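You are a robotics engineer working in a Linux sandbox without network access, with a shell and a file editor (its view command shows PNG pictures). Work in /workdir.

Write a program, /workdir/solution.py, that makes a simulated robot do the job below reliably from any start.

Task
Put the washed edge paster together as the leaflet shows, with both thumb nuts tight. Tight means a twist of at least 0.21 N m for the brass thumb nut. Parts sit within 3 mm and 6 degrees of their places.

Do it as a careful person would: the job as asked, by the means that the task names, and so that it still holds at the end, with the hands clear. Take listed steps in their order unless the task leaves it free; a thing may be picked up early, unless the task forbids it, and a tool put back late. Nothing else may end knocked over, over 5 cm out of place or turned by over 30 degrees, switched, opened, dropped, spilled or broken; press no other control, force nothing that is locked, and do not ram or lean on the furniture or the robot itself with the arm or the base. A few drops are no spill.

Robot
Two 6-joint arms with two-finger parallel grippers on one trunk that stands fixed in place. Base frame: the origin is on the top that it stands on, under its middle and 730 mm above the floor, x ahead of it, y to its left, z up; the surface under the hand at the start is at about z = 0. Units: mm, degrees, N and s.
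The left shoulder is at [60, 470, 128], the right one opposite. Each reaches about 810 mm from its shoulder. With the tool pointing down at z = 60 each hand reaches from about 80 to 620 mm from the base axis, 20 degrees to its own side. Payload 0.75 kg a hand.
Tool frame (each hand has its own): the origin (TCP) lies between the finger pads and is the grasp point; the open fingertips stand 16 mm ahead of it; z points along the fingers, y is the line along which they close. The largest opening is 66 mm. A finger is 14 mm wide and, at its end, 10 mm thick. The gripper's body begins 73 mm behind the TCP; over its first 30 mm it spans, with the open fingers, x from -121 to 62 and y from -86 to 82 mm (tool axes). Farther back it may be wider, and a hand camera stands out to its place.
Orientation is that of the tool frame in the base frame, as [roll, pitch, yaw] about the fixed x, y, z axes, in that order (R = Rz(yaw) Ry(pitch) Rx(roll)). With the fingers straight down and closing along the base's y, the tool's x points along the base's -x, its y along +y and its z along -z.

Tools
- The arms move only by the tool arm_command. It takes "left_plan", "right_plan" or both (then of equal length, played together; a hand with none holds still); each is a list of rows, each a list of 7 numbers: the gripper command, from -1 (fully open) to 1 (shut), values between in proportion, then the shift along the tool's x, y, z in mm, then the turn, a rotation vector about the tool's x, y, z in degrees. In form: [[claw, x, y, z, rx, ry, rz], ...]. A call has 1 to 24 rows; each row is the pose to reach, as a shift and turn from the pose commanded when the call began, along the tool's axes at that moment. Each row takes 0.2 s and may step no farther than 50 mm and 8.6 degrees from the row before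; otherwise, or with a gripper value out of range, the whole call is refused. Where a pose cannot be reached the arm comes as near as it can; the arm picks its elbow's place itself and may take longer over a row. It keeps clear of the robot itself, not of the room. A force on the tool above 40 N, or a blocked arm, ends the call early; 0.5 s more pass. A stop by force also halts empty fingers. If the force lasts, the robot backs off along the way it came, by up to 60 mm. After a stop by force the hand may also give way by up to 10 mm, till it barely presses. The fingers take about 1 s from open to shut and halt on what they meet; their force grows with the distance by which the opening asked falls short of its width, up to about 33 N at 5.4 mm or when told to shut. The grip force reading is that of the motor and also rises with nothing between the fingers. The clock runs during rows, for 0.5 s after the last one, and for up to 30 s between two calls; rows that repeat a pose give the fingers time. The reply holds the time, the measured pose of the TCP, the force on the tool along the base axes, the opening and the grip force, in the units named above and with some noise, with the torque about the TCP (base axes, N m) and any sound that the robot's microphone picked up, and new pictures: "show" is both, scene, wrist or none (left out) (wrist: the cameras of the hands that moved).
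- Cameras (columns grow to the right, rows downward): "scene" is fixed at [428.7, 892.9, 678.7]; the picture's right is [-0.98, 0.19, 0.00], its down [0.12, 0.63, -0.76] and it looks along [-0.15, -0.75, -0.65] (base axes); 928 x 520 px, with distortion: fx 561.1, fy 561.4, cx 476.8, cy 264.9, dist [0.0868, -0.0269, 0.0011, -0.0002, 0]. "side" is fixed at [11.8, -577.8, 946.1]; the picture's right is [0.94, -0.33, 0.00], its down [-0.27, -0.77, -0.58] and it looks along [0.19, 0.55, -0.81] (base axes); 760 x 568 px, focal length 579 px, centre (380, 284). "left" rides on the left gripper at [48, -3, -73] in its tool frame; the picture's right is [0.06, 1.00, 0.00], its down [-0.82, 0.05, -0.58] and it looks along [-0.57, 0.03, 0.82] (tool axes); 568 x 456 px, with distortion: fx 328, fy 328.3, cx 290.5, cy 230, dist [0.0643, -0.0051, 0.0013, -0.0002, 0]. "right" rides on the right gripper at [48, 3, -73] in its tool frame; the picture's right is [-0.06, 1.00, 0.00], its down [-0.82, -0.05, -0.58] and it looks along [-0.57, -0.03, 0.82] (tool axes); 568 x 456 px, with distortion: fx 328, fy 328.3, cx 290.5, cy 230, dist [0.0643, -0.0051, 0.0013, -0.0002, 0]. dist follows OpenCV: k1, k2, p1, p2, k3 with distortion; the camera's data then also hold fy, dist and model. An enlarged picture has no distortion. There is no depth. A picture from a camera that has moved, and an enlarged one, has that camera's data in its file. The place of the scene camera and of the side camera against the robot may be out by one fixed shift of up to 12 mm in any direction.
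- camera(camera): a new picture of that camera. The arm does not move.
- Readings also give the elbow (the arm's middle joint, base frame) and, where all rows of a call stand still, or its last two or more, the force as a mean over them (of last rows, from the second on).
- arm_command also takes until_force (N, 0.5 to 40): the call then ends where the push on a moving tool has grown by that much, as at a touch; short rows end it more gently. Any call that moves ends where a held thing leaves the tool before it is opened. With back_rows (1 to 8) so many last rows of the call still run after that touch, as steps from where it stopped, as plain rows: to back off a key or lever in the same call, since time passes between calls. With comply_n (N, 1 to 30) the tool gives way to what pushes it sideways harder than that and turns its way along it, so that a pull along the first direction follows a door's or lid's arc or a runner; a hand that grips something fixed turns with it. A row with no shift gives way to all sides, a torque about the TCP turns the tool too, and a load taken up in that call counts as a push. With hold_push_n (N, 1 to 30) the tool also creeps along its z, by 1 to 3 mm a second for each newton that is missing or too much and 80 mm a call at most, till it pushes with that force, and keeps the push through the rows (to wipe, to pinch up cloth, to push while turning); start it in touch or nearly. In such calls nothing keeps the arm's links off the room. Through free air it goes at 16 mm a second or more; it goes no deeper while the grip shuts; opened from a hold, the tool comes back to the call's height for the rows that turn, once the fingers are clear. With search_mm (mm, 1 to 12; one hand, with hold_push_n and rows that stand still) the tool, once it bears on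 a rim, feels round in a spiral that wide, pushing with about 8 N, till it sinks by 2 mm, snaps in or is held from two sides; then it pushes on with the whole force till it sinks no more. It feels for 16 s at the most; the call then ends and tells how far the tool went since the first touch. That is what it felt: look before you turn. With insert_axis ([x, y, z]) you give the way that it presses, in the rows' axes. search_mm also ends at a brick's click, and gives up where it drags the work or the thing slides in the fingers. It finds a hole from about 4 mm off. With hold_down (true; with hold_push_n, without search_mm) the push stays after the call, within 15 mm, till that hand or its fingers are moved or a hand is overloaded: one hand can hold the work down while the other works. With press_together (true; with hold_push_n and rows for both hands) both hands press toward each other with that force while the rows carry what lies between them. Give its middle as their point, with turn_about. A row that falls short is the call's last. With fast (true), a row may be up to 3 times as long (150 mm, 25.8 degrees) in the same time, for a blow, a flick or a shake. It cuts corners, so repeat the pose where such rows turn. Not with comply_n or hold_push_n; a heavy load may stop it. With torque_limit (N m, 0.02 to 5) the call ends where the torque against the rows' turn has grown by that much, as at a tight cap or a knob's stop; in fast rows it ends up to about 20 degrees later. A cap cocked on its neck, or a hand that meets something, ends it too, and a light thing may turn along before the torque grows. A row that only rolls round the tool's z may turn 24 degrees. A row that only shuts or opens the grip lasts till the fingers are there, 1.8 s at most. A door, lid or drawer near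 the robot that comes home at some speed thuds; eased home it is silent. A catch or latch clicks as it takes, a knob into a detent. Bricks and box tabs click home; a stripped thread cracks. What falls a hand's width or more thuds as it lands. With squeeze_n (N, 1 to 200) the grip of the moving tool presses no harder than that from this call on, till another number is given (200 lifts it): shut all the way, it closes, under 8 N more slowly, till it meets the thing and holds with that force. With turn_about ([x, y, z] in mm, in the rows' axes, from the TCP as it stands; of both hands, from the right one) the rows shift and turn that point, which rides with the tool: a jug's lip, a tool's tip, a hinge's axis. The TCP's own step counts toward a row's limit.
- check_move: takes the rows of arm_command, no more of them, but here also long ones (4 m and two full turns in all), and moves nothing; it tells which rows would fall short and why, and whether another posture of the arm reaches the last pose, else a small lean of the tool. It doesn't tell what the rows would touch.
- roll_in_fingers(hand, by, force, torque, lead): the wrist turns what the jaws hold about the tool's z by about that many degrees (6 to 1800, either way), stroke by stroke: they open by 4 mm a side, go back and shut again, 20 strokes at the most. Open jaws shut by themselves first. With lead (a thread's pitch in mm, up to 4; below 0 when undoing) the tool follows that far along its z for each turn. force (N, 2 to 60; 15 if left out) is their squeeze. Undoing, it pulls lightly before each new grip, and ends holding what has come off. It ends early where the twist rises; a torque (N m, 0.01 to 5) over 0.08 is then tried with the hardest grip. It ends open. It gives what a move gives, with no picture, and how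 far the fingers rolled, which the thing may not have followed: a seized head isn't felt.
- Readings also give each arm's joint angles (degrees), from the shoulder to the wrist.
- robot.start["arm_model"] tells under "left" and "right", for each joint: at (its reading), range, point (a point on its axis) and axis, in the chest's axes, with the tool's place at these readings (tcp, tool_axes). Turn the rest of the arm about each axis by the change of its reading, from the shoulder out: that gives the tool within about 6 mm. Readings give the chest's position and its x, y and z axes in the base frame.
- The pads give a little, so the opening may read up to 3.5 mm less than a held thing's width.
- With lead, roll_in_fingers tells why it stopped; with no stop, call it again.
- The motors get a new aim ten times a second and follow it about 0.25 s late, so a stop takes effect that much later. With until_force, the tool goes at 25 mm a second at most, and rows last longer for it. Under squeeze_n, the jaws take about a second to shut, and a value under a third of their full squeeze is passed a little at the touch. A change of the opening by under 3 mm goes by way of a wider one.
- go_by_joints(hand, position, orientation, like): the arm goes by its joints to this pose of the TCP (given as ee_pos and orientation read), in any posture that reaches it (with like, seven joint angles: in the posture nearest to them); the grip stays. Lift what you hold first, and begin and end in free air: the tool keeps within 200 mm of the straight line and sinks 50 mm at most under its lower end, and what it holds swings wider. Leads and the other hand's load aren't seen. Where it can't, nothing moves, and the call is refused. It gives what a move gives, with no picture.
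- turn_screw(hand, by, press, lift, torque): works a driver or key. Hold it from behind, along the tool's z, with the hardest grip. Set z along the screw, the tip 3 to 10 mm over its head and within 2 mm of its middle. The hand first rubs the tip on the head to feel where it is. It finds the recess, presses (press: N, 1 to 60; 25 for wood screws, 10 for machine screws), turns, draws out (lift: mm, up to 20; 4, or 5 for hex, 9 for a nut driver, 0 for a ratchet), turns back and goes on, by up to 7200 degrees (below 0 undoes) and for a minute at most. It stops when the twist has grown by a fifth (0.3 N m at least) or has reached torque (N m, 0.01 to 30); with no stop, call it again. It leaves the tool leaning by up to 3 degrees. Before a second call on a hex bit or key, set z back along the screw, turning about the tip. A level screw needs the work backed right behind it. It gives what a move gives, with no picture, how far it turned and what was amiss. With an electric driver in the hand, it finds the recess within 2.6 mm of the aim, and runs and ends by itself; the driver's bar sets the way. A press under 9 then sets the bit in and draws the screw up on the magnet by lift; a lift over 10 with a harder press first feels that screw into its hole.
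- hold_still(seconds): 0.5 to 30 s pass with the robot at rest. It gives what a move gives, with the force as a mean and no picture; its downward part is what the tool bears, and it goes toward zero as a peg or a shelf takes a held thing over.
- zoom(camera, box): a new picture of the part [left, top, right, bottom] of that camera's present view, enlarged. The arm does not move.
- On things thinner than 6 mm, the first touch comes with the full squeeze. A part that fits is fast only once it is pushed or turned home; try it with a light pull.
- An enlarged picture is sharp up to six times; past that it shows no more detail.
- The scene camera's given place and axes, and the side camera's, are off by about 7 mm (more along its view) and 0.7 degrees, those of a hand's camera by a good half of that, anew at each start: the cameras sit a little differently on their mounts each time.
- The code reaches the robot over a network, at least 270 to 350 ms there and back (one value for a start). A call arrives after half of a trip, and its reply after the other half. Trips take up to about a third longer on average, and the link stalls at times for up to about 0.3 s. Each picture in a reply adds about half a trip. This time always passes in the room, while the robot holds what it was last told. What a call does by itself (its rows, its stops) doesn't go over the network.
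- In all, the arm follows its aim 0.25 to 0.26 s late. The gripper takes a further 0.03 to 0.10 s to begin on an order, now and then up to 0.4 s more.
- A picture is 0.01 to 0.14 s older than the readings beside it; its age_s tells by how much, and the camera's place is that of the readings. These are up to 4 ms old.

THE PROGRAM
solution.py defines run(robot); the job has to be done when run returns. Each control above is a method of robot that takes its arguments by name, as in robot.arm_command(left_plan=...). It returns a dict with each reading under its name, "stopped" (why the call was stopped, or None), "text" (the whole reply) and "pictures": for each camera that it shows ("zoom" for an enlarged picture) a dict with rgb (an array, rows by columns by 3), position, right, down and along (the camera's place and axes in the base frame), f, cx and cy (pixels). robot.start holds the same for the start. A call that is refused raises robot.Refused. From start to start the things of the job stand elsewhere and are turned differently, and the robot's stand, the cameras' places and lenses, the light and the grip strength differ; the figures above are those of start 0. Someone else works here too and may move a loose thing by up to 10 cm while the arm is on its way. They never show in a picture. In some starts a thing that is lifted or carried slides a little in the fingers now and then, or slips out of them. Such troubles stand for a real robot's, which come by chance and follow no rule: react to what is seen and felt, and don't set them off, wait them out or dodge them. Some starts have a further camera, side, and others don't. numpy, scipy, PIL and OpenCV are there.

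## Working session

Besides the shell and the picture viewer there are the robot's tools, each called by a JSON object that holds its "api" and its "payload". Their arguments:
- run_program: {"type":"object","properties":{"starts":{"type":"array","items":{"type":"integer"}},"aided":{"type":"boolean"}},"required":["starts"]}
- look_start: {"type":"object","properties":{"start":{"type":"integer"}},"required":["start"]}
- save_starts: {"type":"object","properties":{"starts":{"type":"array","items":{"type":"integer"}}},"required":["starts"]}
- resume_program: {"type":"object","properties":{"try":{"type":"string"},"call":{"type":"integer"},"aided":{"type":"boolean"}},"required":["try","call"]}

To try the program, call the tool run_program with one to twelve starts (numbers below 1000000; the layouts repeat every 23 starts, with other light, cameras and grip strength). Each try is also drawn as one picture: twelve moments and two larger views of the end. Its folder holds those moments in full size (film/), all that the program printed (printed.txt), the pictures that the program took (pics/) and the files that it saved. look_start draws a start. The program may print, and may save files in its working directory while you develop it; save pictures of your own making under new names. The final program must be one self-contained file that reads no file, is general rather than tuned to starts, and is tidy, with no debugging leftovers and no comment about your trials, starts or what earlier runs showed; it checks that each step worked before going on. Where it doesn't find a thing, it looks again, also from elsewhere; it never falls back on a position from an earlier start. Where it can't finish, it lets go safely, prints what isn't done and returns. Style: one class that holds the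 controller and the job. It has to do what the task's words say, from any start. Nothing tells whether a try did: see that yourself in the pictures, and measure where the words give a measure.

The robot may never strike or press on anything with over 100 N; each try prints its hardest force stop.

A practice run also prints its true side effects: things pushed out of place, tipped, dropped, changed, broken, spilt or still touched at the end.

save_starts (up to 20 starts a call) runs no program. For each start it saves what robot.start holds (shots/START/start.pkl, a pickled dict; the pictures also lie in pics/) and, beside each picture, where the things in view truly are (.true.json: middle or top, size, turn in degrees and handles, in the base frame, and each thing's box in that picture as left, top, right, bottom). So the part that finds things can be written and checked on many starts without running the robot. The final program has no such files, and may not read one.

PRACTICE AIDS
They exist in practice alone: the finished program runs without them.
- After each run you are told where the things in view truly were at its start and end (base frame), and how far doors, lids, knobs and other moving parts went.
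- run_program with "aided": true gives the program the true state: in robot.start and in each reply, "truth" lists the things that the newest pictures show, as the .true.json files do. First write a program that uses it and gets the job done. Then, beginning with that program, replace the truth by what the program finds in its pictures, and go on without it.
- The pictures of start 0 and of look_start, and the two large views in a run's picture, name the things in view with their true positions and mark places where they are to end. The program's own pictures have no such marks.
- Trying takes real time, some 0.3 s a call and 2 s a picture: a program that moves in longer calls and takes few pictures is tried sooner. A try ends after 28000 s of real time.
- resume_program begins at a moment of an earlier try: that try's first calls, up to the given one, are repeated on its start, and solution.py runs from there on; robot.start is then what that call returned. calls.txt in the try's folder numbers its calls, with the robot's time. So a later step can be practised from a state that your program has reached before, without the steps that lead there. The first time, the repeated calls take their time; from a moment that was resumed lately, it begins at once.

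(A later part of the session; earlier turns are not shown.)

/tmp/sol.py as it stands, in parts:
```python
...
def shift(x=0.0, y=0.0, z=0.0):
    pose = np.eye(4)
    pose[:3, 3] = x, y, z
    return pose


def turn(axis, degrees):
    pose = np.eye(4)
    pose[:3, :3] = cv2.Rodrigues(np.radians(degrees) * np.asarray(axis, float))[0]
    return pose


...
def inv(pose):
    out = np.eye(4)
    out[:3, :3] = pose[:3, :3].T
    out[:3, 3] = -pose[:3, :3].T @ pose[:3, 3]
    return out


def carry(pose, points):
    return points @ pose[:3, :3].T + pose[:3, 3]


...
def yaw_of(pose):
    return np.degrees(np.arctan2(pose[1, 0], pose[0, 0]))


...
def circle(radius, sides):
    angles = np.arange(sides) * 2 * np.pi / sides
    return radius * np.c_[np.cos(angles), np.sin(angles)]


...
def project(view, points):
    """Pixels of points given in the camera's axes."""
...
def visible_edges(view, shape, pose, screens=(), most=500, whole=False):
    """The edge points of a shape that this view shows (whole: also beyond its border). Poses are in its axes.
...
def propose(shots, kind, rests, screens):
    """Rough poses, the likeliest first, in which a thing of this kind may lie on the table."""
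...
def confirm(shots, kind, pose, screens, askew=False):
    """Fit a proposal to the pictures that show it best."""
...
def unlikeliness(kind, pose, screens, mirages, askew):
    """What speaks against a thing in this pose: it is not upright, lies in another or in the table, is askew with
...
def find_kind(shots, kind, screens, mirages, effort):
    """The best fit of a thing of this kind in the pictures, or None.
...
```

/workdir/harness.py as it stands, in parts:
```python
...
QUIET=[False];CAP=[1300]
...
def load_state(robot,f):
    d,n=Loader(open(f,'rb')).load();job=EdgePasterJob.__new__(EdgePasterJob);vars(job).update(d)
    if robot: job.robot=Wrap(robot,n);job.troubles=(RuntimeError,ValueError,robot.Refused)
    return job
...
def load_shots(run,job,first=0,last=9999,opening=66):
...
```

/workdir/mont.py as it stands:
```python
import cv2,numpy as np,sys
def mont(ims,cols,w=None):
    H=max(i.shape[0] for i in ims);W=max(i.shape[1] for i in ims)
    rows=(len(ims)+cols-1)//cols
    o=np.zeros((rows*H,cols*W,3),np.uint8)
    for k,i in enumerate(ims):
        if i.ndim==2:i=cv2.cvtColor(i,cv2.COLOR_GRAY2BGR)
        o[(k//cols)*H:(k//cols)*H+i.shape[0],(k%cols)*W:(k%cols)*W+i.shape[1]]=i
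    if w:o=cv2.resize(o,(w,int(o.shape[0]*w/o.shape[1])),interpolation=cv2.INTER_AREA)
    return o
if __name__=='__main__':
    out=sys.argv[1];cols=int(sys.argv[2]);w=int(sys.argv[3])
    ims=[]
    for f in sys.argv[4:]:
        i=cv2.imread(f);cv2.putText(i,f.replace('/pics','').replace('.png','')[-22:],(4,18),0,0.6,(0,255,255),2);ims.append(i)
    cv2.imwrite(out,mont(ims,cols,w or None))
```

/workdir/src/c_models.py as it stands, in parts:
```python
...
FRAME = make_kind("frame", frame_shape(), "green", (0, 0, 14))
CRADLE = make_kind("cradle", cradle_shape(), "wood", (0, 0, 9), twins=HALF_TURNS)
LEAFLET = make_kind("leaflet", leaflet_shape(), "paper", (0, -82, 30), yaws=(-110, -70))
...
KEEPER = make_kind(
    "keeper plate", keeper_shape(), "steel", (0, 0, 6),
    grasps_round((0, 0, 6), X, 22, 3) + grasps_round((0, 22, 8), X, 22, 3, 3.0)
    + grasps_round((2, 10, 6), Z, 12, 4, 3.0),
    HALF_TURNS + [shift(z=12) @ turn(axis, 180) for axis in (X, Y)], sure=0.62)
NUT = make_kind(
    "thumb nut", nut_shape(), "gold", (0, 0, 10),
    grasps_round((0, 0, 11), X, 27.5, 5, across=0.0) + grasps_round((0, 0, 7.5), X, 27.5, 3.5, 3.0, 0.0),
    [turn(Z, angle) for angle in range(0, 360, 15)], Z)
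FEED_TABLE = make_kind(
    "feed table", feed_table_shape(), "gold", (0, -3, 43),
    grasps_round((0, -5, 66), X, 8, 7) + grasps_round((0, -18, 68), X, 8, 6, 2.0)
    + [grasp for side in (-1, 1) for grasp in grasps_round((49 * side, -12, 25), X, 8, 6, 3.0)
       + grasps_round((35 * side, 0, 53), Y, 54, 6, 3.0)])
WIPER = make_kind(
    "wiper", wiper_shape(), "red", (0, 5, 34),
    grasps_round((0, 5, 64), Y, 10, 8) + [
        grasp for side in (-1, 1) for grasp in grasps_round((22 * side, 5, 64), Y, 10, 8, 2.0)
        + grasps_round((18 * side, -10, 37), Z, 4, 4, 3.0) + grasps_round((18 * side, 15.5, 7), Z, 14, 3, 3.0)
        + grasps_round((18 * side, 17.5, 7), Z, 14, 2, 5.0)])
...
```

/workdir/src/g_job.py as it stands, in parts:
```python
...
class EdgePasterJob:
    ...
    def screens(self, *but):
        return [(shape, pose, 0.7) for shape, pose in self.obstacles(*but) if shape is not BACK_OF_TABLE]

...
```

```bash
cd /workdir; cat src/b_view.py; cat runs/059_start166/printed.txt | head -80; ls runs/059_start166 runs/059_start166/film
```

```text
# ---------------------------------------------------------------- pictures

def camera_pose(picture):
    pose = np.eye(4)
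    u, _, vt = np.linalg.svd(np.c_[picture["right"], picture["down"], picture["along"]])
    pose[:3, :3], pose[:3, 3] = u @ vt, picture["position"]
    return pose


def make_view(picture):
    """A picture with its lens, as log brightness and two colour shares, white balanced on the grey table."""
    rgb = np.asarray(picture["rgb"], np.float32) + 6.0
    greys = rgb[::4, ::4].reshape(-1, 3)
    greys = greys[(greys.min(axis=1) > 65) & (greys.max(axis=1) < 1.35 * greys.min(axis=1))]
    white = np.median(greys / greys.mean(axis=1, keepdims=True), axis=0) if len(greys) > 50 else np.ones(3)
    rgb = cv2.GaussianBlur(rgb / np.float32(white), (0, 0), 0.7)
    red, green, blue = cv2.split(rgb)
    total = red + green + blue
    tone = cv2.merge([np.log(total / 3), 2.12 * (red - green) / total, 1.22 * (red + green - 2 * blue) / total])
    return Record(tone=tone, pose=camera_pose(picture), size=rgb.shape[1::-1], masks={},
                  focal=np.array([picture["f"], picture.get("fy", picture["f"])]),
                  centre=np.array([picture["cx"], picture["cy"]]) - 0.5,
                  dist=np.array(picture.get("dist", np.zeros(5)), float))


def project(view, points):
    """Pixels of points given in the camera's axes."""
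    depth = np.maximum(points[..., 2], 1.0)
    x, y = points[..., 0] / depth, points[..., 1] / depth
    k1, k2, p1, p2, fx, fy, cx, cy = np.r_[view.dist[:4], view.focal, view.centre].tolist()
    square = np.minimum(x * x + y * y, 2.0)
    gain = 1 + square * (k1 + k2 * square) + 2 * p1 * y + 2 * p2 * x
    return np.stack([(x * gain + p2 * square) * fx + cx, (y * gain + p1 * square) * fy + cy], axis=-1)


def in_picture(view, pixels, border=2):
    columns, rows = pixels[..., 0], pixels[..., 1]
    return (np.minimum(columns, rows) >= border) & (columns < view.size[0] - border) & (rows < view.size[1] - border)


HUES = {"green": (188, 22, 0.14), "blue": (246, 14, 0.28), "red": (33, 9, 0.28), "gold": (73, 8, 0.42),
        "wood": (57, 6, 0.28)}
GREYS = ("steel", "white", "black")


def colour_mask(view, colour):
    """How well, from 0 to 1, each pixel has the colour. Paper is what outshines the table."""
    if colour not in view.masks:
        view.masks = dict(list(view.masks.items())[-1:])
        a, b = view.tone[..., 1], view.tone[..., 2]
        strength = np.hypot(a, b)
        if colour in HUES:
            hue, width, least = HUES[colour]
            off = np.abs(wrap(np.degrees(np.arctan2(b, a)) - hue))
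            mask = np.clip(2.0 - off / width, 0, 1) * np.clip(2 * strength / least - 1, 0, 1)
        else:
            mask = np.clip(2.5 - strength / 0.1, 0, 1)
        if colour == "paper":
            light = view.tone[..., 0]
            mask *= np.clip((light - np.percentile(light[light > light.mean() - 0.2], 30)) / 0.2 - 0.6, 0, 1)
        view.masks[colour] = mask.astype(np.float32)
    return view.masks[colour]


def sample(image, pixels):
    pixels = pixels.astype(np.float32)
    return cv2.remap(image, pixels[..., 0], pixels[..., 1], cv2.INTER_LINEAR, borderMode=cv2.BORDER_REPLICATE)


def outline_mask(view, shape, pose):
    """The pixels that the shape covers when it has this pose in the camera's axes."""
    mask = np.zeros(view.size[::-1], np.uint8)
    for part in shape.solids:
        corners = carry(pose, part.corners)
        ahead, behind = corners[corners[:, 2] > 10], corners[corners[:, 2] <= 10, None]
        if len(ahead):
            cuts = behind + (ahead - behind) * (10 - behind[..., 2:]) / (ahead[:, 2:] - behind[..., 2:])
            pixels = project(view, np.vstack([ahead, cuts.reshape(-1, 3)]))
            cv2.fillConvexPoly(mask, cv2.convexHull((pixels * 8).round().astype(np.int32)), 1, shift=3)
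    return mask


def visible_edges(view, shape, pose, screens=(), most=500, whole=False):
    """The edge points of a shape that this view shows (whole: also beyond its border). Poses are in its axes.

    screens lists (shape, pose, margin) of other things that may stand in the way."""
    edge, eye = shape.edge, inv(pose)[:3, 3]
    sight = unit(edge.point - eye)
    face_a, face_b = -(edge.normal_a * sight).sum(axis=1), -(edge.normal_b * sight).sum(axis=1)
    contour = face_a * face_b < 0
    sharp = (edge.normal_a * edge.normal_b).sum(axis=1) < 0.8
    crease = (np.minimum(face_a, face_b) > 0.08) & (sharp | edge.rim) & (edge.colour != "black")
    side = np.cross(sight, edge.along)
    index = np.flatnonzero((contour | crease) & (np.linalg.norm(side, axis=1) > 0.25))
    if not whole:
        index = index[in_picture(view, project(view, carry(pose, edge.point[index])), 3)]
    index = index[:3 * most]
    middle = unit(edge.normal_a[index] + edge.normal_b[index])
    side = unit(side[index])
    side *= np.where((side * middle).sum(axis=1) < 0, -1, 1)[:, None]
    clear = ~hidden_by(shape, eye, edge.point[index] + 0.2 * middle - 0.3 * sight[index])
    points = edge.point[index] + edge.rounding[index, None] * (
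        np.where(contour[index, None], side, middle) - np.sqrt(2) * middle)
    seen = carry(pose, points)
    clear &= seen[:, 2] > 20
    for other, other_pose, margin in screens:
        back = inv(other_pose)
        clear[clear] = ~hidden_by(other, back[:3, 3], carry(back, seen[clear]), margin)
    keep = np.flatnonzero(clear)[:most]
    index, points, seen, side = index[keep], points[keep], seen[keep], side[keep]
    pixels = project(view, seen)
    tangent = unit(project(view, seen + 0.1 * edge.along[index] @ pose[:3, :3].T) - pixels)
    normal = np.c_[tangent[:, 1], -tangent[:, 0]]
    outward = project(view, seen + 0.1 * side @ pose[:3, :3].T) - pixels
    normal *= np.where((normal * outward).sum(axis=1) < 0, -1, 1)[:, None]
    outer = contour[index] & ~hidden_by(shape, eye, eye + 1.6 * (edge.point[index] + 1.5 * side - eye))
    # A face seen at a grazing angle mirrors what is behind it, and a hole shows it: their colour is not to be trusted.
    grazing = np.where(contour, np.maximum(face_a, face_b), np.minimum(face_a, face_b)) < 0.4
    return Record(index=index, point=points, pixel=pixels, normal=normal, outer=outer, colour=edge.colour[index],
                  glossy=(sharp & grazing | edge.rim)[index])


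def slopes_of(view):
    weighted = cv2.multiply(view.tone, (1.0, 1.3, 1.3, 0.0))
    return [cv2.Scharr(weighted, -1, *order, scale=1 / 32) for order in ((1, 0), (0, 1))]


def edge_strength(view, edges, reach):
    """For each edge point, how much the picture looks like that edge at -reach .. reach pixels across it.

    Gives the slope of the plain brightness, which peaks right on an edge, and how good an edge would be there."""
    normal = edges.normal[:, None, :]
    tangent = normal[..., ::-1] * (1, -1)
    line = edges.pixel[:, None, :] + np.arange(-reach, reach + 1)[None, :, None] * normal
    slope_x, slope_y = (sum(sample(s, line + k * tangent) for k in (-2, -1, 0, 1, 2)) / 5 for s in slopes_of(view))
    across = np.linalg.norm(slope_x * normal[..., :1] + slope_y * normal[..., 1:], axis=2)
    along = np.linalg.norm(slope_x * tangent[..., :1] + slope_y * tangent[..., 1:], axis=2)
    weight = np.clip(1.5 - 2.5 * along / (across + 1e-4), 0, 1) * in_picture(view, line)
    for colour in set(edges.colour):
        rows = edges.colour == colour
        mask = colour_mask(view, colour)
        inner, beyond = (sample(mask, line[rows] + k * normal[rows]) for k in (-2.5, 2.5))
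        if colour in HUES:
            glossy = edges.glossy[rows, None]
            weight[rows] *= np.where(edges.outer[rows, None], np.maximum(inner, 0.6 * glossy) * (1 - 0.85 * beyond),
                                     np.where(glossy, np.maximum(inner, beyond), inner * beyond))
        else:
            weight[rows] *= 0.15 + 0.85 * inner
    return across * np.exp(sample(view.tone, line)[..., 0]), weight * across ** 2 / (across ** 2 + 0.02 ** 2)


def find_peaks(slope, merit, count=6):
    """The strongest few edges on each search line: where they are (pixels) and how good (0 to 1)."""
    before, here, after = slope[:, :-2], slope[:, 1:-1], slope[:, 2:]
    good = np.where((here > before) & (here >= after), merit[:, 1:-1], 0)
    place = np.arange(here.shape[1]) - here.shape[1] // 2 + 0.5 * (after - before) / np.maximum(
        2 * here - before - after, 1e-6) * (good > 0)
    best = np.argsort(-good, axis=1)[:, :count]
    return np.take_along_axis(place, best, 1), np.take_along_axis(good, best, 1)


def edge_jacobian(view, edges, pose):
    """Pixels that each edge point moves across its edge for a step of the shape in its own axes."""
    seen = carry(pose, edges.point)
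    scale = edges.normal * view.focal / seen[:, 2:]
    pull = np.c_[scale, -(scale * seen[:, :2]).sum(axis=1) / seen[:, 2]] @ pose[:3, :3]
    return np.c_[pull, np.radians(np.cross(edges.point, pull))]


def settle(jacobian, place, good, starts, offset, widths, worth):
    """From each start, climb to the nearest step that lays the edges on peaks. Steps are in units of the prior."""
    steps = starts
    for width in widths:
        miss = place[None] - (steps @ jacobian.T).astype(np.float32)[..., None]
        like = good[None] * np.exp(-0.5 * (miss / width) ** 2)
        total = like.sum(axis=2) + 0.15
        share = like.sum(axis=2) / total * worth / width ** 2
        pull = (like * miss).sum(axis=2) / total * worth / width ** 2
        stiffness = np.einsum("sn,ni,nj->sij", share, jacobian, jacobian, optimize=True) + np.eye(len(offset))
        steps = steps + np.linalg.solve(stiffness, (pull @ jacobian - steps - offset)[..., None])[..., 0]
    score = worth * np.log(total / 0.15).sum(axis=1) - 0.5 * ((steps + offset) ** 2).sum(axis=1)
    return steps, score, stiffness, like.max(axis=2)


def best_starts(jacobian, place, good, offset, reach, rng, keep=10):
    """Search the whole prior, from coarse to fine, for the steps that lay most edges on peaks."""
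    table = np.zeros((len(place), 2 * reach + 1), np.float32)
    np.maximum.at(table, (np.arange(len(place))[:, None], np.clip(place.round().astype(int) + reach, 0, 2 * reach)),
                  good)
    rows, size = np.arange(len(place)) * table.shape[1], len(offset)
    moves, directions = np.linalg.eigh(jacobian.T @ jacobian / len(place))
    moves = np.sqrt(np.maximum(moves, 1e-9))
    steps = np.vstack([np.zeros(size), 1.2 * rng.normal(size=(2500, size)) - offset])
    width = max(moves.max() / 5, 1.0)
    while True:
        field = gaussian_filter1d(maximum_filter1d(table, int(width) * 2 + 1, axis=1), 0.6 * width, axis=1)
        columns = np.clip((steps @ jacobian.T).round().astype(int) + reach, 0, 2 * reach)
        score = field.ravel()[rows + columns].mean(axis=1) - 0.003 * ((steps + offset) ** 2).sum(axis=1)
        steps = steps[np.argsort(-score)[:60]]
        if width <= 1.0:
            break
        width = max(width / 1.7, 1.0)
        spread = np.minimum(1.3 * width / moves, 0.6)
        steps = np.vstack([steps, np.repeat(steps, 25, axis=0) + rng.normal(size=(1500, size)) * spread @ directions.T])
    chosen = [steps[0]]
    for step in steps[1:]:
        if len(chosen) < keep and min(np.linalg.norm((step - other) @ directions * moves) for other in chosen) > 1.0:
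            chosen.append(step)
    return np.array(chosen)


def fit_shape(views, shape, guess, spread, most=400):
    """Lay a shape's edges on the pictures.

    views lists (view, the camera's pose, screens) in the axes of guess. spread (6 x k) is the square root of
    the guess's covariance, as steps in the shape's own axes. Gives the pose, its covariance and the share of
    the edges that were found: of all, of the outline, and of the rims of holes."""
    rng = np.random.default_rng(1)
    offset, pose = np.zeros(spread.shape[1]), guess
    fit = Record(pose=guess, support=0.0, outer_support=0.0, rim_support=0.0, count=0, covariance=spread @ spread.T)
    for stage in ("wide", "near", "fine"):
        seen = []
        for view, camera, screens in views:
            back = inv(camera)
            edges = visible_edges(view, shape, back @ pose, [(s, back @ p, m) for s, p, m in screens], most)
            if len(edges.index) >= 8:
                seen.append((view, edges, edge_jacobian(view, edges, back @ pose) @ spread))
        if not seen:
            return fit
        jacobian = np.vstack([item[2] for item in seen])
        doubt = np.percentile(np.linalg.norm(jacobian, axis=1), 90)
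        reach = int(np.clip({"wide": 3 * doubt + 4, "near": min(doubt + 4, 9), "fine": 4}[stage], 4, 110))
        peaks = [find_peaks(*edge_strength(view, edges, reach + 1), count=min(reach // 2 + 1, 12))
                 for view, edges, _ in seen]
        place, good = (np.vstack(column).astype(np.float32) for column in zip(*peaks))
        worth = min(1.0, 60.0 / len(place))
        if stage == "fine":
            starts, widths = np.zeros((1, len(offset))), (1.2, 1.0, 0.8, 0.8, 0.8, 0.8)
        else:
            narrow = 1.0 if stage == "wide" else min(1.0, 3.0 / doubt)
            starts = narrow * best_starts(jacobian * narrow, place, good, offset * narrow, reach, rng)
            widths = (2.0, 1.5, 1.2, 1.0, 1.0)
        steps, score, stiffness, found = settle(jacobian, place, good, starts, offset, widths, worth)
        best = np.argmax(score)
        offset, pose = offset + steps[best], pose @ from_step(spread @ steps[best])
    outer = np.concatenate([edges.outer for _, edges, _ in seen])
    found = np.minimum(found[best] / 0.4, 1.0)
    rim = np.concatenate([shape.edge.rim[edges.index] for _, edges, _ in seen])
    return Record(pose=pose, support=found.mean(), outer_support=found[outer].mean() if outer.any() else 0.0,
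                  rim_support=(found[rim].sum() + 6) / (rim.sum() + 10), count=len(found),
                  covariance=spread @ np.linalg.inv(stiffness[best]) @ spread.T)


def spread_of(millimetres, degrees, axes=np.eye(4)):
    """A spread (6 x 6) for shifts along and turns about the given axes, which are a pose in the shape's own."""
    spread = np.zeros((6, 6))
    spread[:3, :3] = spread[3:, 3:] = axes[:3, :3]
    spread[:3, 3:] = np.radians(np.cross(axes[:3, 3], axes[:3, :3].T).T)
    return spread * np.r_[np.broadcast_to(millimetres, 3), np.broadcast_to(degrees, 3)]


def root_of(covariance):
    sizes, directions = np.linalg.eigh(covariance)
    return directions * np.sqrt(np.maximum(sizes, 1e-9))
Trouble: the brass bearing is not where it was.
Trouble: the brass bearing has left the fingers.
Trouble: the left hand was held up: stopped in row 1 (left hand): the held thing left the tool; the commanded pose is now the measured one.
Trouble: the right hand was held up: stopped in row 10 (right hand): the held thing left the tool; the commanded pose is now the measured one.
Trouble: the right hand was held up: stopped in row 10 (right hand): the held thing left the tool; the commanded pose is now the measured one.
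Trouble: the keeper plate is not where it was.
Trouble: the left hand was held up: stopped in row 17 (left hand): the force on the tool passed its limit at 40 N (the readings are from after the stop); the commanded pose is now the measured one.
Trouble: the left hand was held up: stopped in row 6 (left hand): the force on the tool passed its limit at 47 N (the readings are from after the stop); the commanded pose is now the measured one.
Trouble: the left hand was held up: stopped in row 13 (left hand): the force on the tool passed its limit at 40 N (the readings are from after the stop); the commanded pose is now the measured one.
Trouble: the left hand was held up: stopped in row 19 (left hand): the force on the tool passed its limit at 44 N (the readings are from after the stop); the commanded pose is now the measured one.
Trouble: something is in the way of the left hand.
Trouble: the keeper plate was not found.
Trouble: the left hand was held up: stopped in row 12 (left hand): the force on the tool passed its limit at 44 N (the readings are from after the stop); the commanded pose is now the measured one.
Trouble: the left hand was held up: stopped in row 12 (left hand): the force on the tool passed its limit at 49 N (the readings are from after the stop); the commanded pose is now the measured one.
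Trouble: the keeper plate was not found.
Trouble: the keeper plate was not found.
Trouble: the left hand was held up: stopped in row 22 (left hand): the force on the tool passed its limit at 52 N (the readings are from after the stop); the commanded pose is now the measured one.
Trouble: the keeper plate was not found.
Trouble: the keeper plate was not found.
Trouble: the keeper plate was not found.
Trouble: the keeper plate was not found.
Trouble: the left hand was held up: stopped in row 3 (left hand): the force on the tool passed its limit at 46 N (the readings are from after the stop); the commanded pose is now the measured one.
Trouble: something is in the way of the left hand.
Trouble: the left hand was held up: stopped in row 16 (left hand): the force on the tool passed its limit at 64 N (the readings are from after the stop); the commanded pose is now the measured one.
Trouble: the keeper plate was not found.
Trouble: the left hand was held up: stopped in row 17 (left hand): the force on the tool passed its limit at 43 N (the readings are from after the stop); the commanded pose is now the measured one.
Not done: keeper plate, thumb nut, feed table, wiper
runs/059_start166:
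calls.txt
f
film
film.png
pics
printed.txt
solution.py

runs/059_start166/film:
00_0s.png
01_67s.png
02_161s.png
03_307s.png
04_506s.png
05_771s.png
06_1133s.png
07_1417s.png
08_1772s.png
09_2323s.png
10_2885s.png
11_3539s.png
```

```bash
cd /workdir; export OMP_NUM_THREADS=1; cat > t66.py <<'EOF'
exec(open('/workdir/harness.py').read())
QUIET[0]=True
job=load_state(None,'runs/059_start166/f/state0.pkl')
for t in job.things: print(t.kind.name,t.pose[:3,3].round(),round(yaw_of(t.pose)))
job.things=[t for t in job.things if t.kind in(FRAME,CRADLE,LEAFLET,FEED_TABLE,WIPER,NUT)]
shots=load_shots('059_start166',job,512,560)
print([(s.n,s.arm.hand,s.camera[:3,3].round().tolist()) for s in shots])
for r in KEEPER.rests: print(r.round(2))
pose=shift(531,-336,0)@turn(Z,64)@shift(*-carry(KEEPER.rests[1],KEEPER.centre)*(1,1,0))@KEEPER.rests[1]
scr=job.screens()
for sub in ([517,519,521],[517,519,521,527],[s.n for s in shots if s.n<540],[s.n for s in shots]):
    ss=[s for s in shots if s.n in sub]
    for yaw in (0,90):
        p=shift(531,-336,0)@turn(Z,64+yaw)@shift(*-carry(KEEPER.rests[1],KEEPER.centre)*(1,1,0))@KEEPER.rests[1]
        f=confirm(ss,KEEPER,p,scr)
        print(sub[-1],yaw,f'{f.quality:.2f} s{f.support:.2f} o{f.outer_support:.2f} r{f.rim_support:.2f} n{f.count}',f.pose[:3,3].round(),round(unlikeliness(KEEPER,f.pose,scr,[],False),2))
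    print([(round(p.score,2),carry(p.pose,KEEPER.centre).round().tolist()) for p in propose(ss,KEEPER,KEEPER.rests[1:],scr)[:6]])
    find_kind(ss,KEEPER,scr,[],2)
EOF
python3 t66.py; sed -n 495,565p runs/059_start166/calls.txt | awk '{printf "%s ",$0; if(NR%4==0)print ""}'
```

```text
frame [314. -66.   0.] -91
leaflet [599. -82.   1.] -89
cradle [ 371. -393.    0.] 81
feed table [523. 247.   1.] 99
wiper [ 113. -140.   -0.] 170
steel roller [ 337. -387.   34.] -99
blue bearing [451. -33.   0.] 168
blue bearing [105. 342.   0.] 15
thumb nut [ 329. -248.   -1.] 4
thumb nut [ 205. -427.   -0.] 0
brass bearing [300.  91.  -0.] 145
brass bearing [333. 154.   0.] 119
trough [155. 170.   1.] 21
rubber roller [ 527. -499.   14.] 31
keeper plate [ 219. -280.   -1.] 12
keeper plate [ 493. -416.    0.] 52
[(517, 'right', [366.0, -329.0, 294.0]), (519, 'right', [278.0, -301.0, 293.0]), (521, 'right', [336.0, -450.0, 292.0]), (523, 'right', [361.0, -239.0, 395.0]), (525, 'right', [287.0, -244.0, 368.0]), (527, 'right', [398.0, -239.0, 367.0]), (529, 'right', [397.0, -209.0, 368.0]), (531, 'right', [398.0, -209.0, 368.0]), (533, 'right', [398.0, -209.0, 366.0]), (535, 'right', [388.0, -66.0, 313.0]), (537, 'right', [402.0, -222.0, 320.0]), (539, 'right', [158.0, -156.0, 319.0]), (542, 'right', [181.0, -142.0, 276.0]), (544, 'right', [404.0, -221.0, 320.0]), (546, 'right', [269.0, 11.0, 361.0]), (548, 'right', [437.0, -257.0, 397.0]), (550, 'right', [437.0, -257.0, 394.0]), (552, 'right', [438.0, -256.0, 395.0]), (554, 'right', [438.0, -257.0, 395.0]), (556, 'right', [438.0, -255.0, 395.0]), (558, 'right', [438.0, -255.0, 395.0])]
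[[1. 0. 0. 0.]
 [0. 1. 0. 0.]
 [0. 0. 1. 0.]
 [0. 0. 0. 1.]]
[[ 0.  0. -1.  0.]
 [ 0.  1.  0.  0.]
 [ 1.  0.  0. 11.]
 [ 0.  0.  0.  1.]]
[[ 1.  0.  0.  0.]
 [ 0.  0. -1.  0.]
 [ 0.  1.  0. 36.]
 [ 0.  0.  0.  1.]]
521 0 0.60 s0.73 o0.78 r0.45 n750 [ 535. -330.   12.] 0.07
521 90 0.07 s0.06 o0.08 r0.06 n750 [ 525. -332.   11.] 0.07
[(np.float64(0.59), [536.0, -336.0, 11.0]), (np.float64(0.29), [530.0, -308.0, 36.0]), (np.float64(0.26), [536.0, -327.0, 11.0]), (np.float64(0.22), [514.0, -327.0, 36.0]), (np.float64(0.22), [555.0, -308.0, 36.0]), (np.float64(0.2), [533.0, -346.0, 11.0])]
  keeper plate: 0.53@[ 535. -330.   12.] 0.35@[ 545. -330.   -1.] 0.26@[ 530. -338.   12.]
527 0 0.56 s0.75 o0.80 r0.35 n750 [ 535. -331.   12.] 0.07
527 90 0.07 s0.06 o0.08 r0.06 n750 [ 525. -332.   11.] 0.07
[(np.float64(0.59), [533.0, -336.0, 11.0]), (np.float64(0.45), [523.0, -330.0, 36.0]), (np.float64(0.37), [405.0, -36.0, 11.0]), (np.float64(0.25), [542.0, -320.0, 11.0]), (np.float64(0.24), [533.0, -311.0, 36.0]), (np.float64(0.24), [405.0, -32.0, 11.0])]
  keeper plate: 0.54@[406. -36.  11.] 0.49@[ 535. -331.   12.] 0.31@[ 544. -330.    1.]
539 0 0.56 s0.75 o0.80 r0.35 n750 [ 535. -331.   12.] 0.07
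539 90 0.07 s0.06 o0.08 r0.06 n750 [ 525. -332.   11.] 0.07
[(np.float64(0.59), [533.0, -336.0, 11.0]), (np.float64(0.5), [520.0, -327.0, 36.0]), (np.float64(0.36), [526.0, -314.0, 36.0]), (np.float64(0.3), [539.0, -330.0, 11.0]), (np.float64(0.23), [542.0, -317.0, 11.0]), (np.float64(0.21), [155.0, -148.0, 36.0])]
  keeper plate: 0.50@[ 535. -331.   12.] 0.49@[ 535. -331.   12.] 0.47@[338. -58.  14.]
558 0 0.56 s0.75 o0.80 r0.35 n750 [ 535. -331.   12.] 0.07
558 90 0.07 s0.06 o0.08 r0.06 n750 [ 525. -332.   11.] 0.07
[(np.float64(0.61), [533.0, -336.0, 11.0]), (np.float64(0.55), [520.0, -327.0, 36.0]), (np.float64(0.32), [526.0, -314.0, 36.0]), (np.float64(0.32), [542.0, -324.0, 11.0]), (np.float64(0.21), [130.0, -116.0, 11.0]), (np.float64(0.21), [107.0, -112.0, 11.0])]
  keeper plate: 0.50@[-25. -79.  35.] 0.49@[ 535. -331.   12.] 0.40@[323. -63.  29.]
495 890.8 s arm_command 496 893.0 s arm_command 497 894.4 s arm_command 498 896.0 s arm_command 
499 896.3 s camera 500 902.5 s arm_command 501 903.5 s arm_command 502 903.8 s camera 
503 905.7 s arm_command 504 906.9 s arm_command 505 907.9 s arm_command 506 908.9 s arm_command 
507 909.9 s arm_command 508 910.9 s arm_command 509 912.3 s arm_command 510 914.5 s arm_command 
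511 914.8 s camera 512 917.8 s arm_command 513 919.0 s arm_command 514 920.9 s arm_command 
515 921.9 s go_by_joints 516 923.9 s arm_command 517 924.2 s camera 518 926.4 s arm_command 
519 926.7 s camera 520 929.3 s arm_command 521 929.6 s camera 522 955.6 s arm_command 
523 955.9 s camera 524 958.5 s arm_command 525 958.8 s camera 526 961.3 s arm_command 
527 961.6 s camera 528 963.0 s arm_command 529 963.3 s camera 530 964.5 s arm_command 
531 964.8 s camera 532 966.1 s arm_command 533 966.4 s camera 534 999.7 s arm_command 
535 1000.0 s camera 536 1002.7 s arm_command 537 1003.0 s camera 538 1006.8 s arm_command 
539 1007.0 s camera 540 1012.5 s arm_command 541 1016.7 s arm_command 542 1017.0 s camera 
543 1020.8 s arm_command 544 1021.1 s camera 545 1024.2 s arm_command 546 1024.5 s camera 
547 1058.0 s arm_command 548 1058.3 s camera 549 1059.6 s arm_command 550 1059.9 s camera 
551 1061.2 s arm_command 552 1061.4 s camera 553 1062.7 s arm_command 554 1063.0 s camera 
555 1064.3 s arm_command 556 1064.6 s camera 557 1065.9 s arm_command 558 1066.1 s camera 
559 1071.7 s arm_command 560 1072.7 s arm_command 561 1073.6 s go_by_joints 562 1078.9 s arm_command 
563 1079.8 s arm_command 564 1080.1 s camera 565 1083.1 s arm_command 
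```

```bash
cd /workdir; export OMP_NUM_THREADS=1; cat > t67.py <<'EOF'
exec(open('/workdir/harness.py').read())
QUIET[0]=True
job=load_state(None,'runs/059_start166/f/state0.pkl')
job.things=[t for t in job.things if t.kind in(FRAME,CRADLE,LEAFLET,FEED_TABLE,WIPER,NUT)]
shots=load_shots('059_start166',job,512,560)
scr=job.screens()
p=shift(531,-336,0)@turn(Z,64)@shift(*-carry(KEEPER.rests[1],KEEPER.centre)*(1,1,0))@KEEPER.rests[1]
f=confirm(shots[:3],KEEPER,p,scr)
ims=[]
for s in shots:
    if s.n in (517,519,521,527):
        b=inv(s.camera)
        px=project(s.view,carry(b@f.pose,KEEPER.centre[None]))[0].astype(int)
        rgb=s.view.rgb
        x0,y0=np.clip(px-60,0,[568-120,456-120])
        raw=cv2.resize(np.ascontiguousarray(rgb[y0:y0+120,x0:x0+120,::-1]),None,fx=4,fy=4,interpolation=cv2.INTER_CUBIC)
        o=raw.copy()
        e=visible_edges(s.view,KEEPER.shape,b@f.pose)
        for q in e.pixel: cv2.circle(o,tuple(((q-[x0,y0]+.5)*4).astype(int)),1,(0,0,255),-1)
        ims.append(np.vstack([raw,o]))
cv2.imwrite('v/a.jpg',np.hstack(ims))
EOF
python3 t67.py
```

```text
(no output)
```

View /workdir/v/a.jpg

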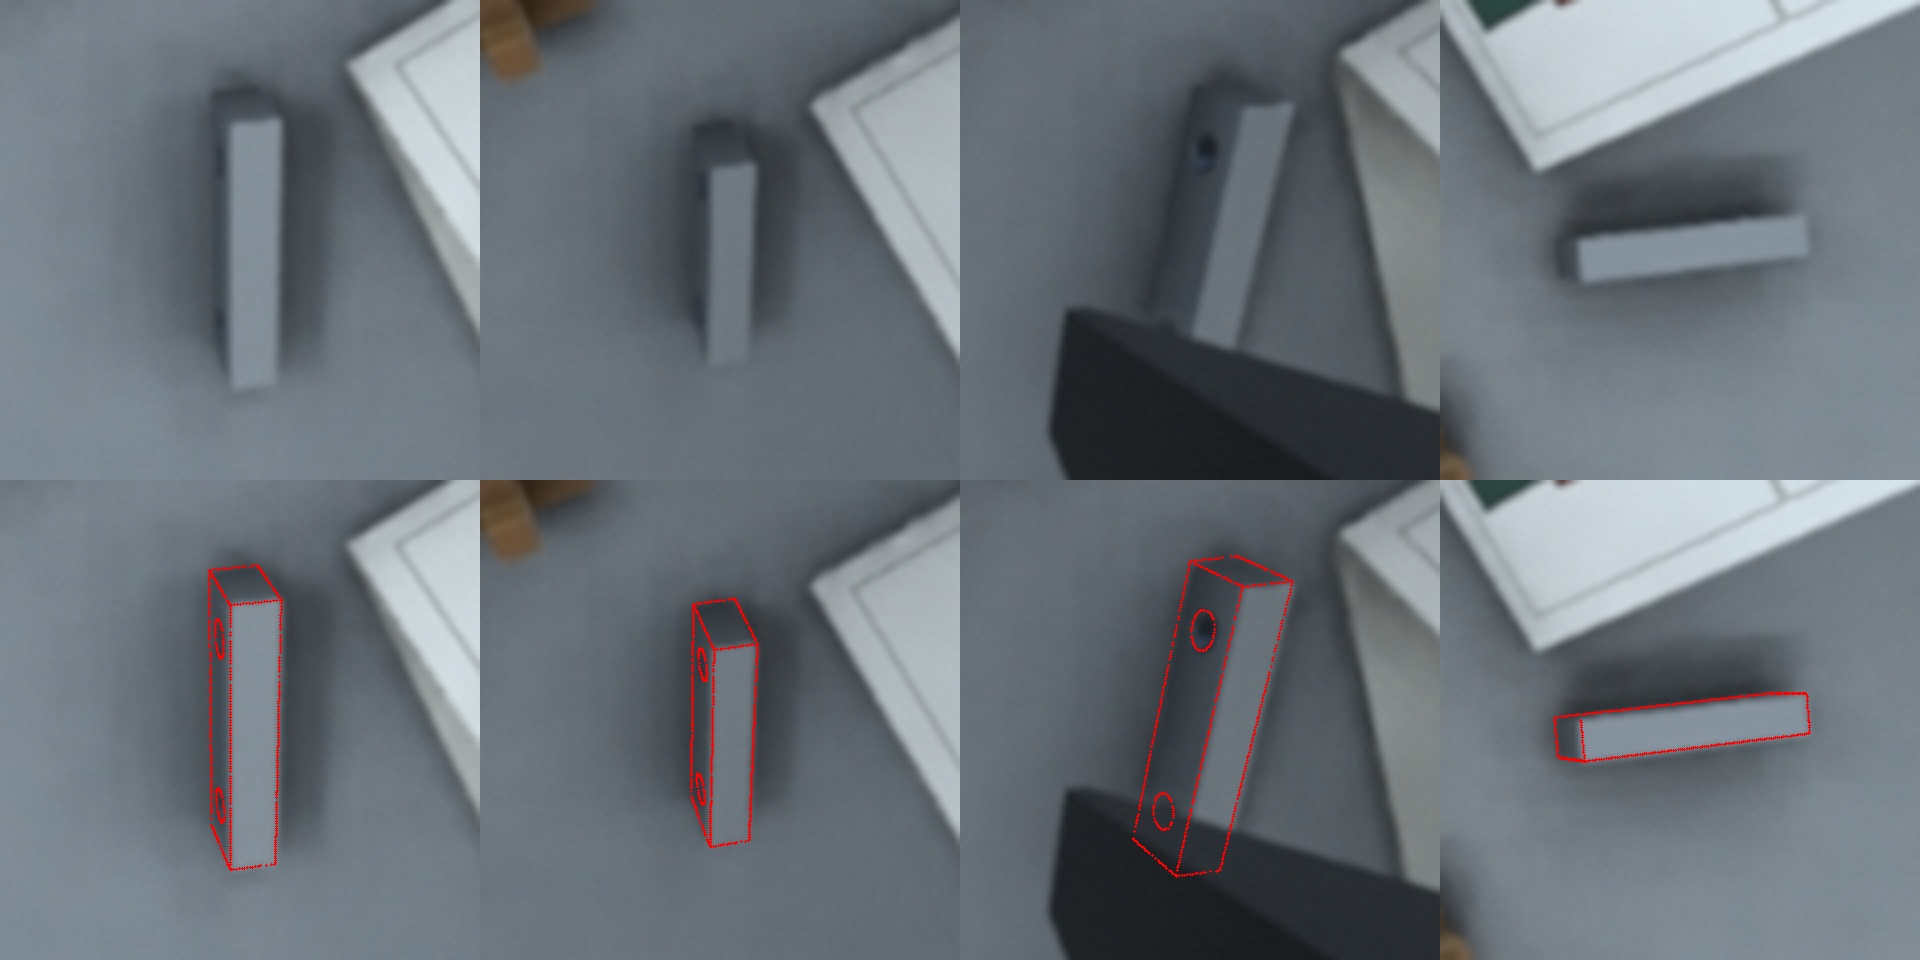

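```bash
cd /workdir; ls shots | wc -l; ls shots | tr '\n' ' '; cat > t68.py <<'EOF'
import json,glob,collections,numpy as np
d=collections.defaultdict(list)
seen=set()
for s in sorted(glob.glob('shots/*'),key=lambda s:int(s.split('/')[1])):
    n=int(s.split('/')[1])
    items={}
    for f in glob.glob(s+'/pics/*.true.json'):
        j=json.load(open(f))
        for t in (j if isinstance(j,list) else j.get('things',j)):
            items[t['name']]=t
    for k,t in items.items():
        d[k].append((n,t.get('middle') or t.get('top'),t.get('size'),t.get('turn')))
for k,v in d.items():
    p=np.array([x[1] for x in v])
    print(k,len(v),p.min(0).round(),p.max(0).round(),v[0][2])
EOF
python3 t68.py; ls shots/166/pics
```

```text
24
0 1 10 11 12 13 14 15 16 166 17 18 19 2 20 21 22 3 4 5 6 7 8 9 000_left.json
000_left.png
000_left.true.json
000_right.json
000_right.png
000_right.true.json
000_scene.json
000_scene.png
000_scene.true.json
000_side.json
000_side.png
000_side.true.jsonTraceback (most recent call last):
  File "/workdir/t68.py", line 15, in <module>
    print(k,len(v),p.min(0).round(),p.max(0).round(),v[0][2])
                   ~~~~~^^^
    return umr_minimum(a, axis, None, out, keepdims, initial, where)
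TypeError: '<=' not supported between instances of 'NoneType' and 'NoneType'
```

```bash
cd /workdir; head -c 900 shots/166/pics/000_scene.true.json
```

```text
{"time_s": 0.0, "things": [{"name": "edge paster frame", "centre": [311.0, -67.0, 59.0], "size": [210.0, 160.0, 119.0], "yaw": -90.0, "tilt": 0, "foot_top_z": [0.0, 119.0], "box": [478, 183, 606, 296]}, {"name": "white paste trough", "centre": [152.0, 167.0, 13.0], "size": [92.0, 55.0, 26.0], "yaw": 21.0, "tilt": 0, "foot_top_z": [0.0, 26.0], "box": [469, 328, 529, 380]}, {"name": "brass bearing", "centre": [297.0, 89.0, 12.0], "size": [26.0, 32.0, 24.0], "yaw": -34.0, "tilt": 0, "foot_top_z": [0.0, 24.0], "box": [476, 275, 493, 294]}, {"name": "blue bearing", "centre": [101.0, 340.0, 17.0], "size": [26.0, 32.0, 34.0], "yaw": 12.0, "tilt": 0, "foot_top_z": [0.0, 34.0], "box": [417, 410, 444, 445]}, {"name": "keeper plate", "centre": [218.0, -281.0, 6.0], "size": [22.0, 72.0, 12.0], "yaw": -168.0, "tilt": 0, "foot_top_z": [0.0, 12.0], "box": [635, 220, 663, 246]}, {"name": "brass bearing"
```

View /workdir/shots/166/pics/000_scene.png

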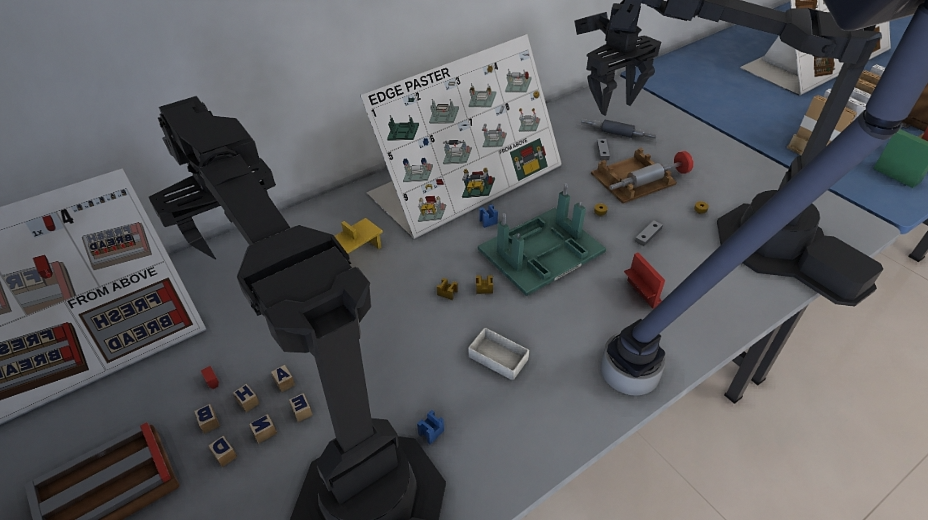

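```bash
cd /workdir; sed -i "s/t.get('middle') or t.get('top')/t['centre']/; s/items\[t\['name'\]\]=t/items[t['name'],tuple(t['centre'])]=t/; s/d\[k\].append/d[k[0]].append/" t68.py; python3 t68.py | cut -c1-150
```

```text
edge paster frame 24 [ 186. -177.   59.] [400. 101.  59.] [210.0, 160.0, 119.0]
white paste trough 24 [  48. -108.   13.] [442. 433.  13.] [92.0, 55.0, 26.0]
brass bearing 48 [62. 12. 12.] [553. 463.  12.] [26.0, 32.0, 24.0]
blue bearing 48 [ 18. -59.  17.] [532. 494.  17.] [26.0, 32.0, 34.0]
keeper plate 48 [  49. -572.    6.] [537. 101.   6.] [22.0, 72.0, 12.0]
steel paste roller 24 [ 131. -487.   21.] [ 515. -199.   34.] [208.0, 52.0, 52.0]
grey rubber roller 24 [ 133. -498.   15.] [ 526. -103.   21.] [188.0, 30.0, 30.0]
red paste wiper 24 [ 111. -228.   16.] [445. 522.  38.] [80.0, 35.0, 75.0]
yellow feed table 24 [ 60. 100.  39.] [646. 431.  39.] [106.0, 54.0, 78.0]
brass thumb nut 48 [  43. -592.    9.] [571.  22.   9.] [28.0, 28.0, 17.0]
roller cradle 17 [ 304. -406.   18.] [ 441. -236.   18.] [150.0, 124.0, 36.0]
leaflet 14 [574. -71. 133.] [625.  66. 133.] [420.0, 193.0, 265.0]
letter a block 9 [273. 486.  14.] [323. 586.  14.] [24.0, 30.0, 27.0]
letter e block 5 [255. 486.  14.] [255. 586.  14.] [24.0, 30.0, 27.0]
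letter h block 2 [323. 548.  14.] [323. 548.  14.] [24.0, 30.0, 27.0]
red lock key 1 [345. 580.  12.] [345. 580.  12.] [16.0, 29.0, 24.0]
```

```bash
cd /workdir; python3 mont.py v/a.jpg 4 2000 $(for i in 0 1 2 3 4 6 7 8 9 10 11 12 13 14 15 16 17 18 19 20 21 22; do echo shots/$i/pics/000_scene.png; done); python3 -c "
import cv2;print(cv2.imread('v/a.jpg').shape)"
```

```text
(1681, 2000, 3)
```

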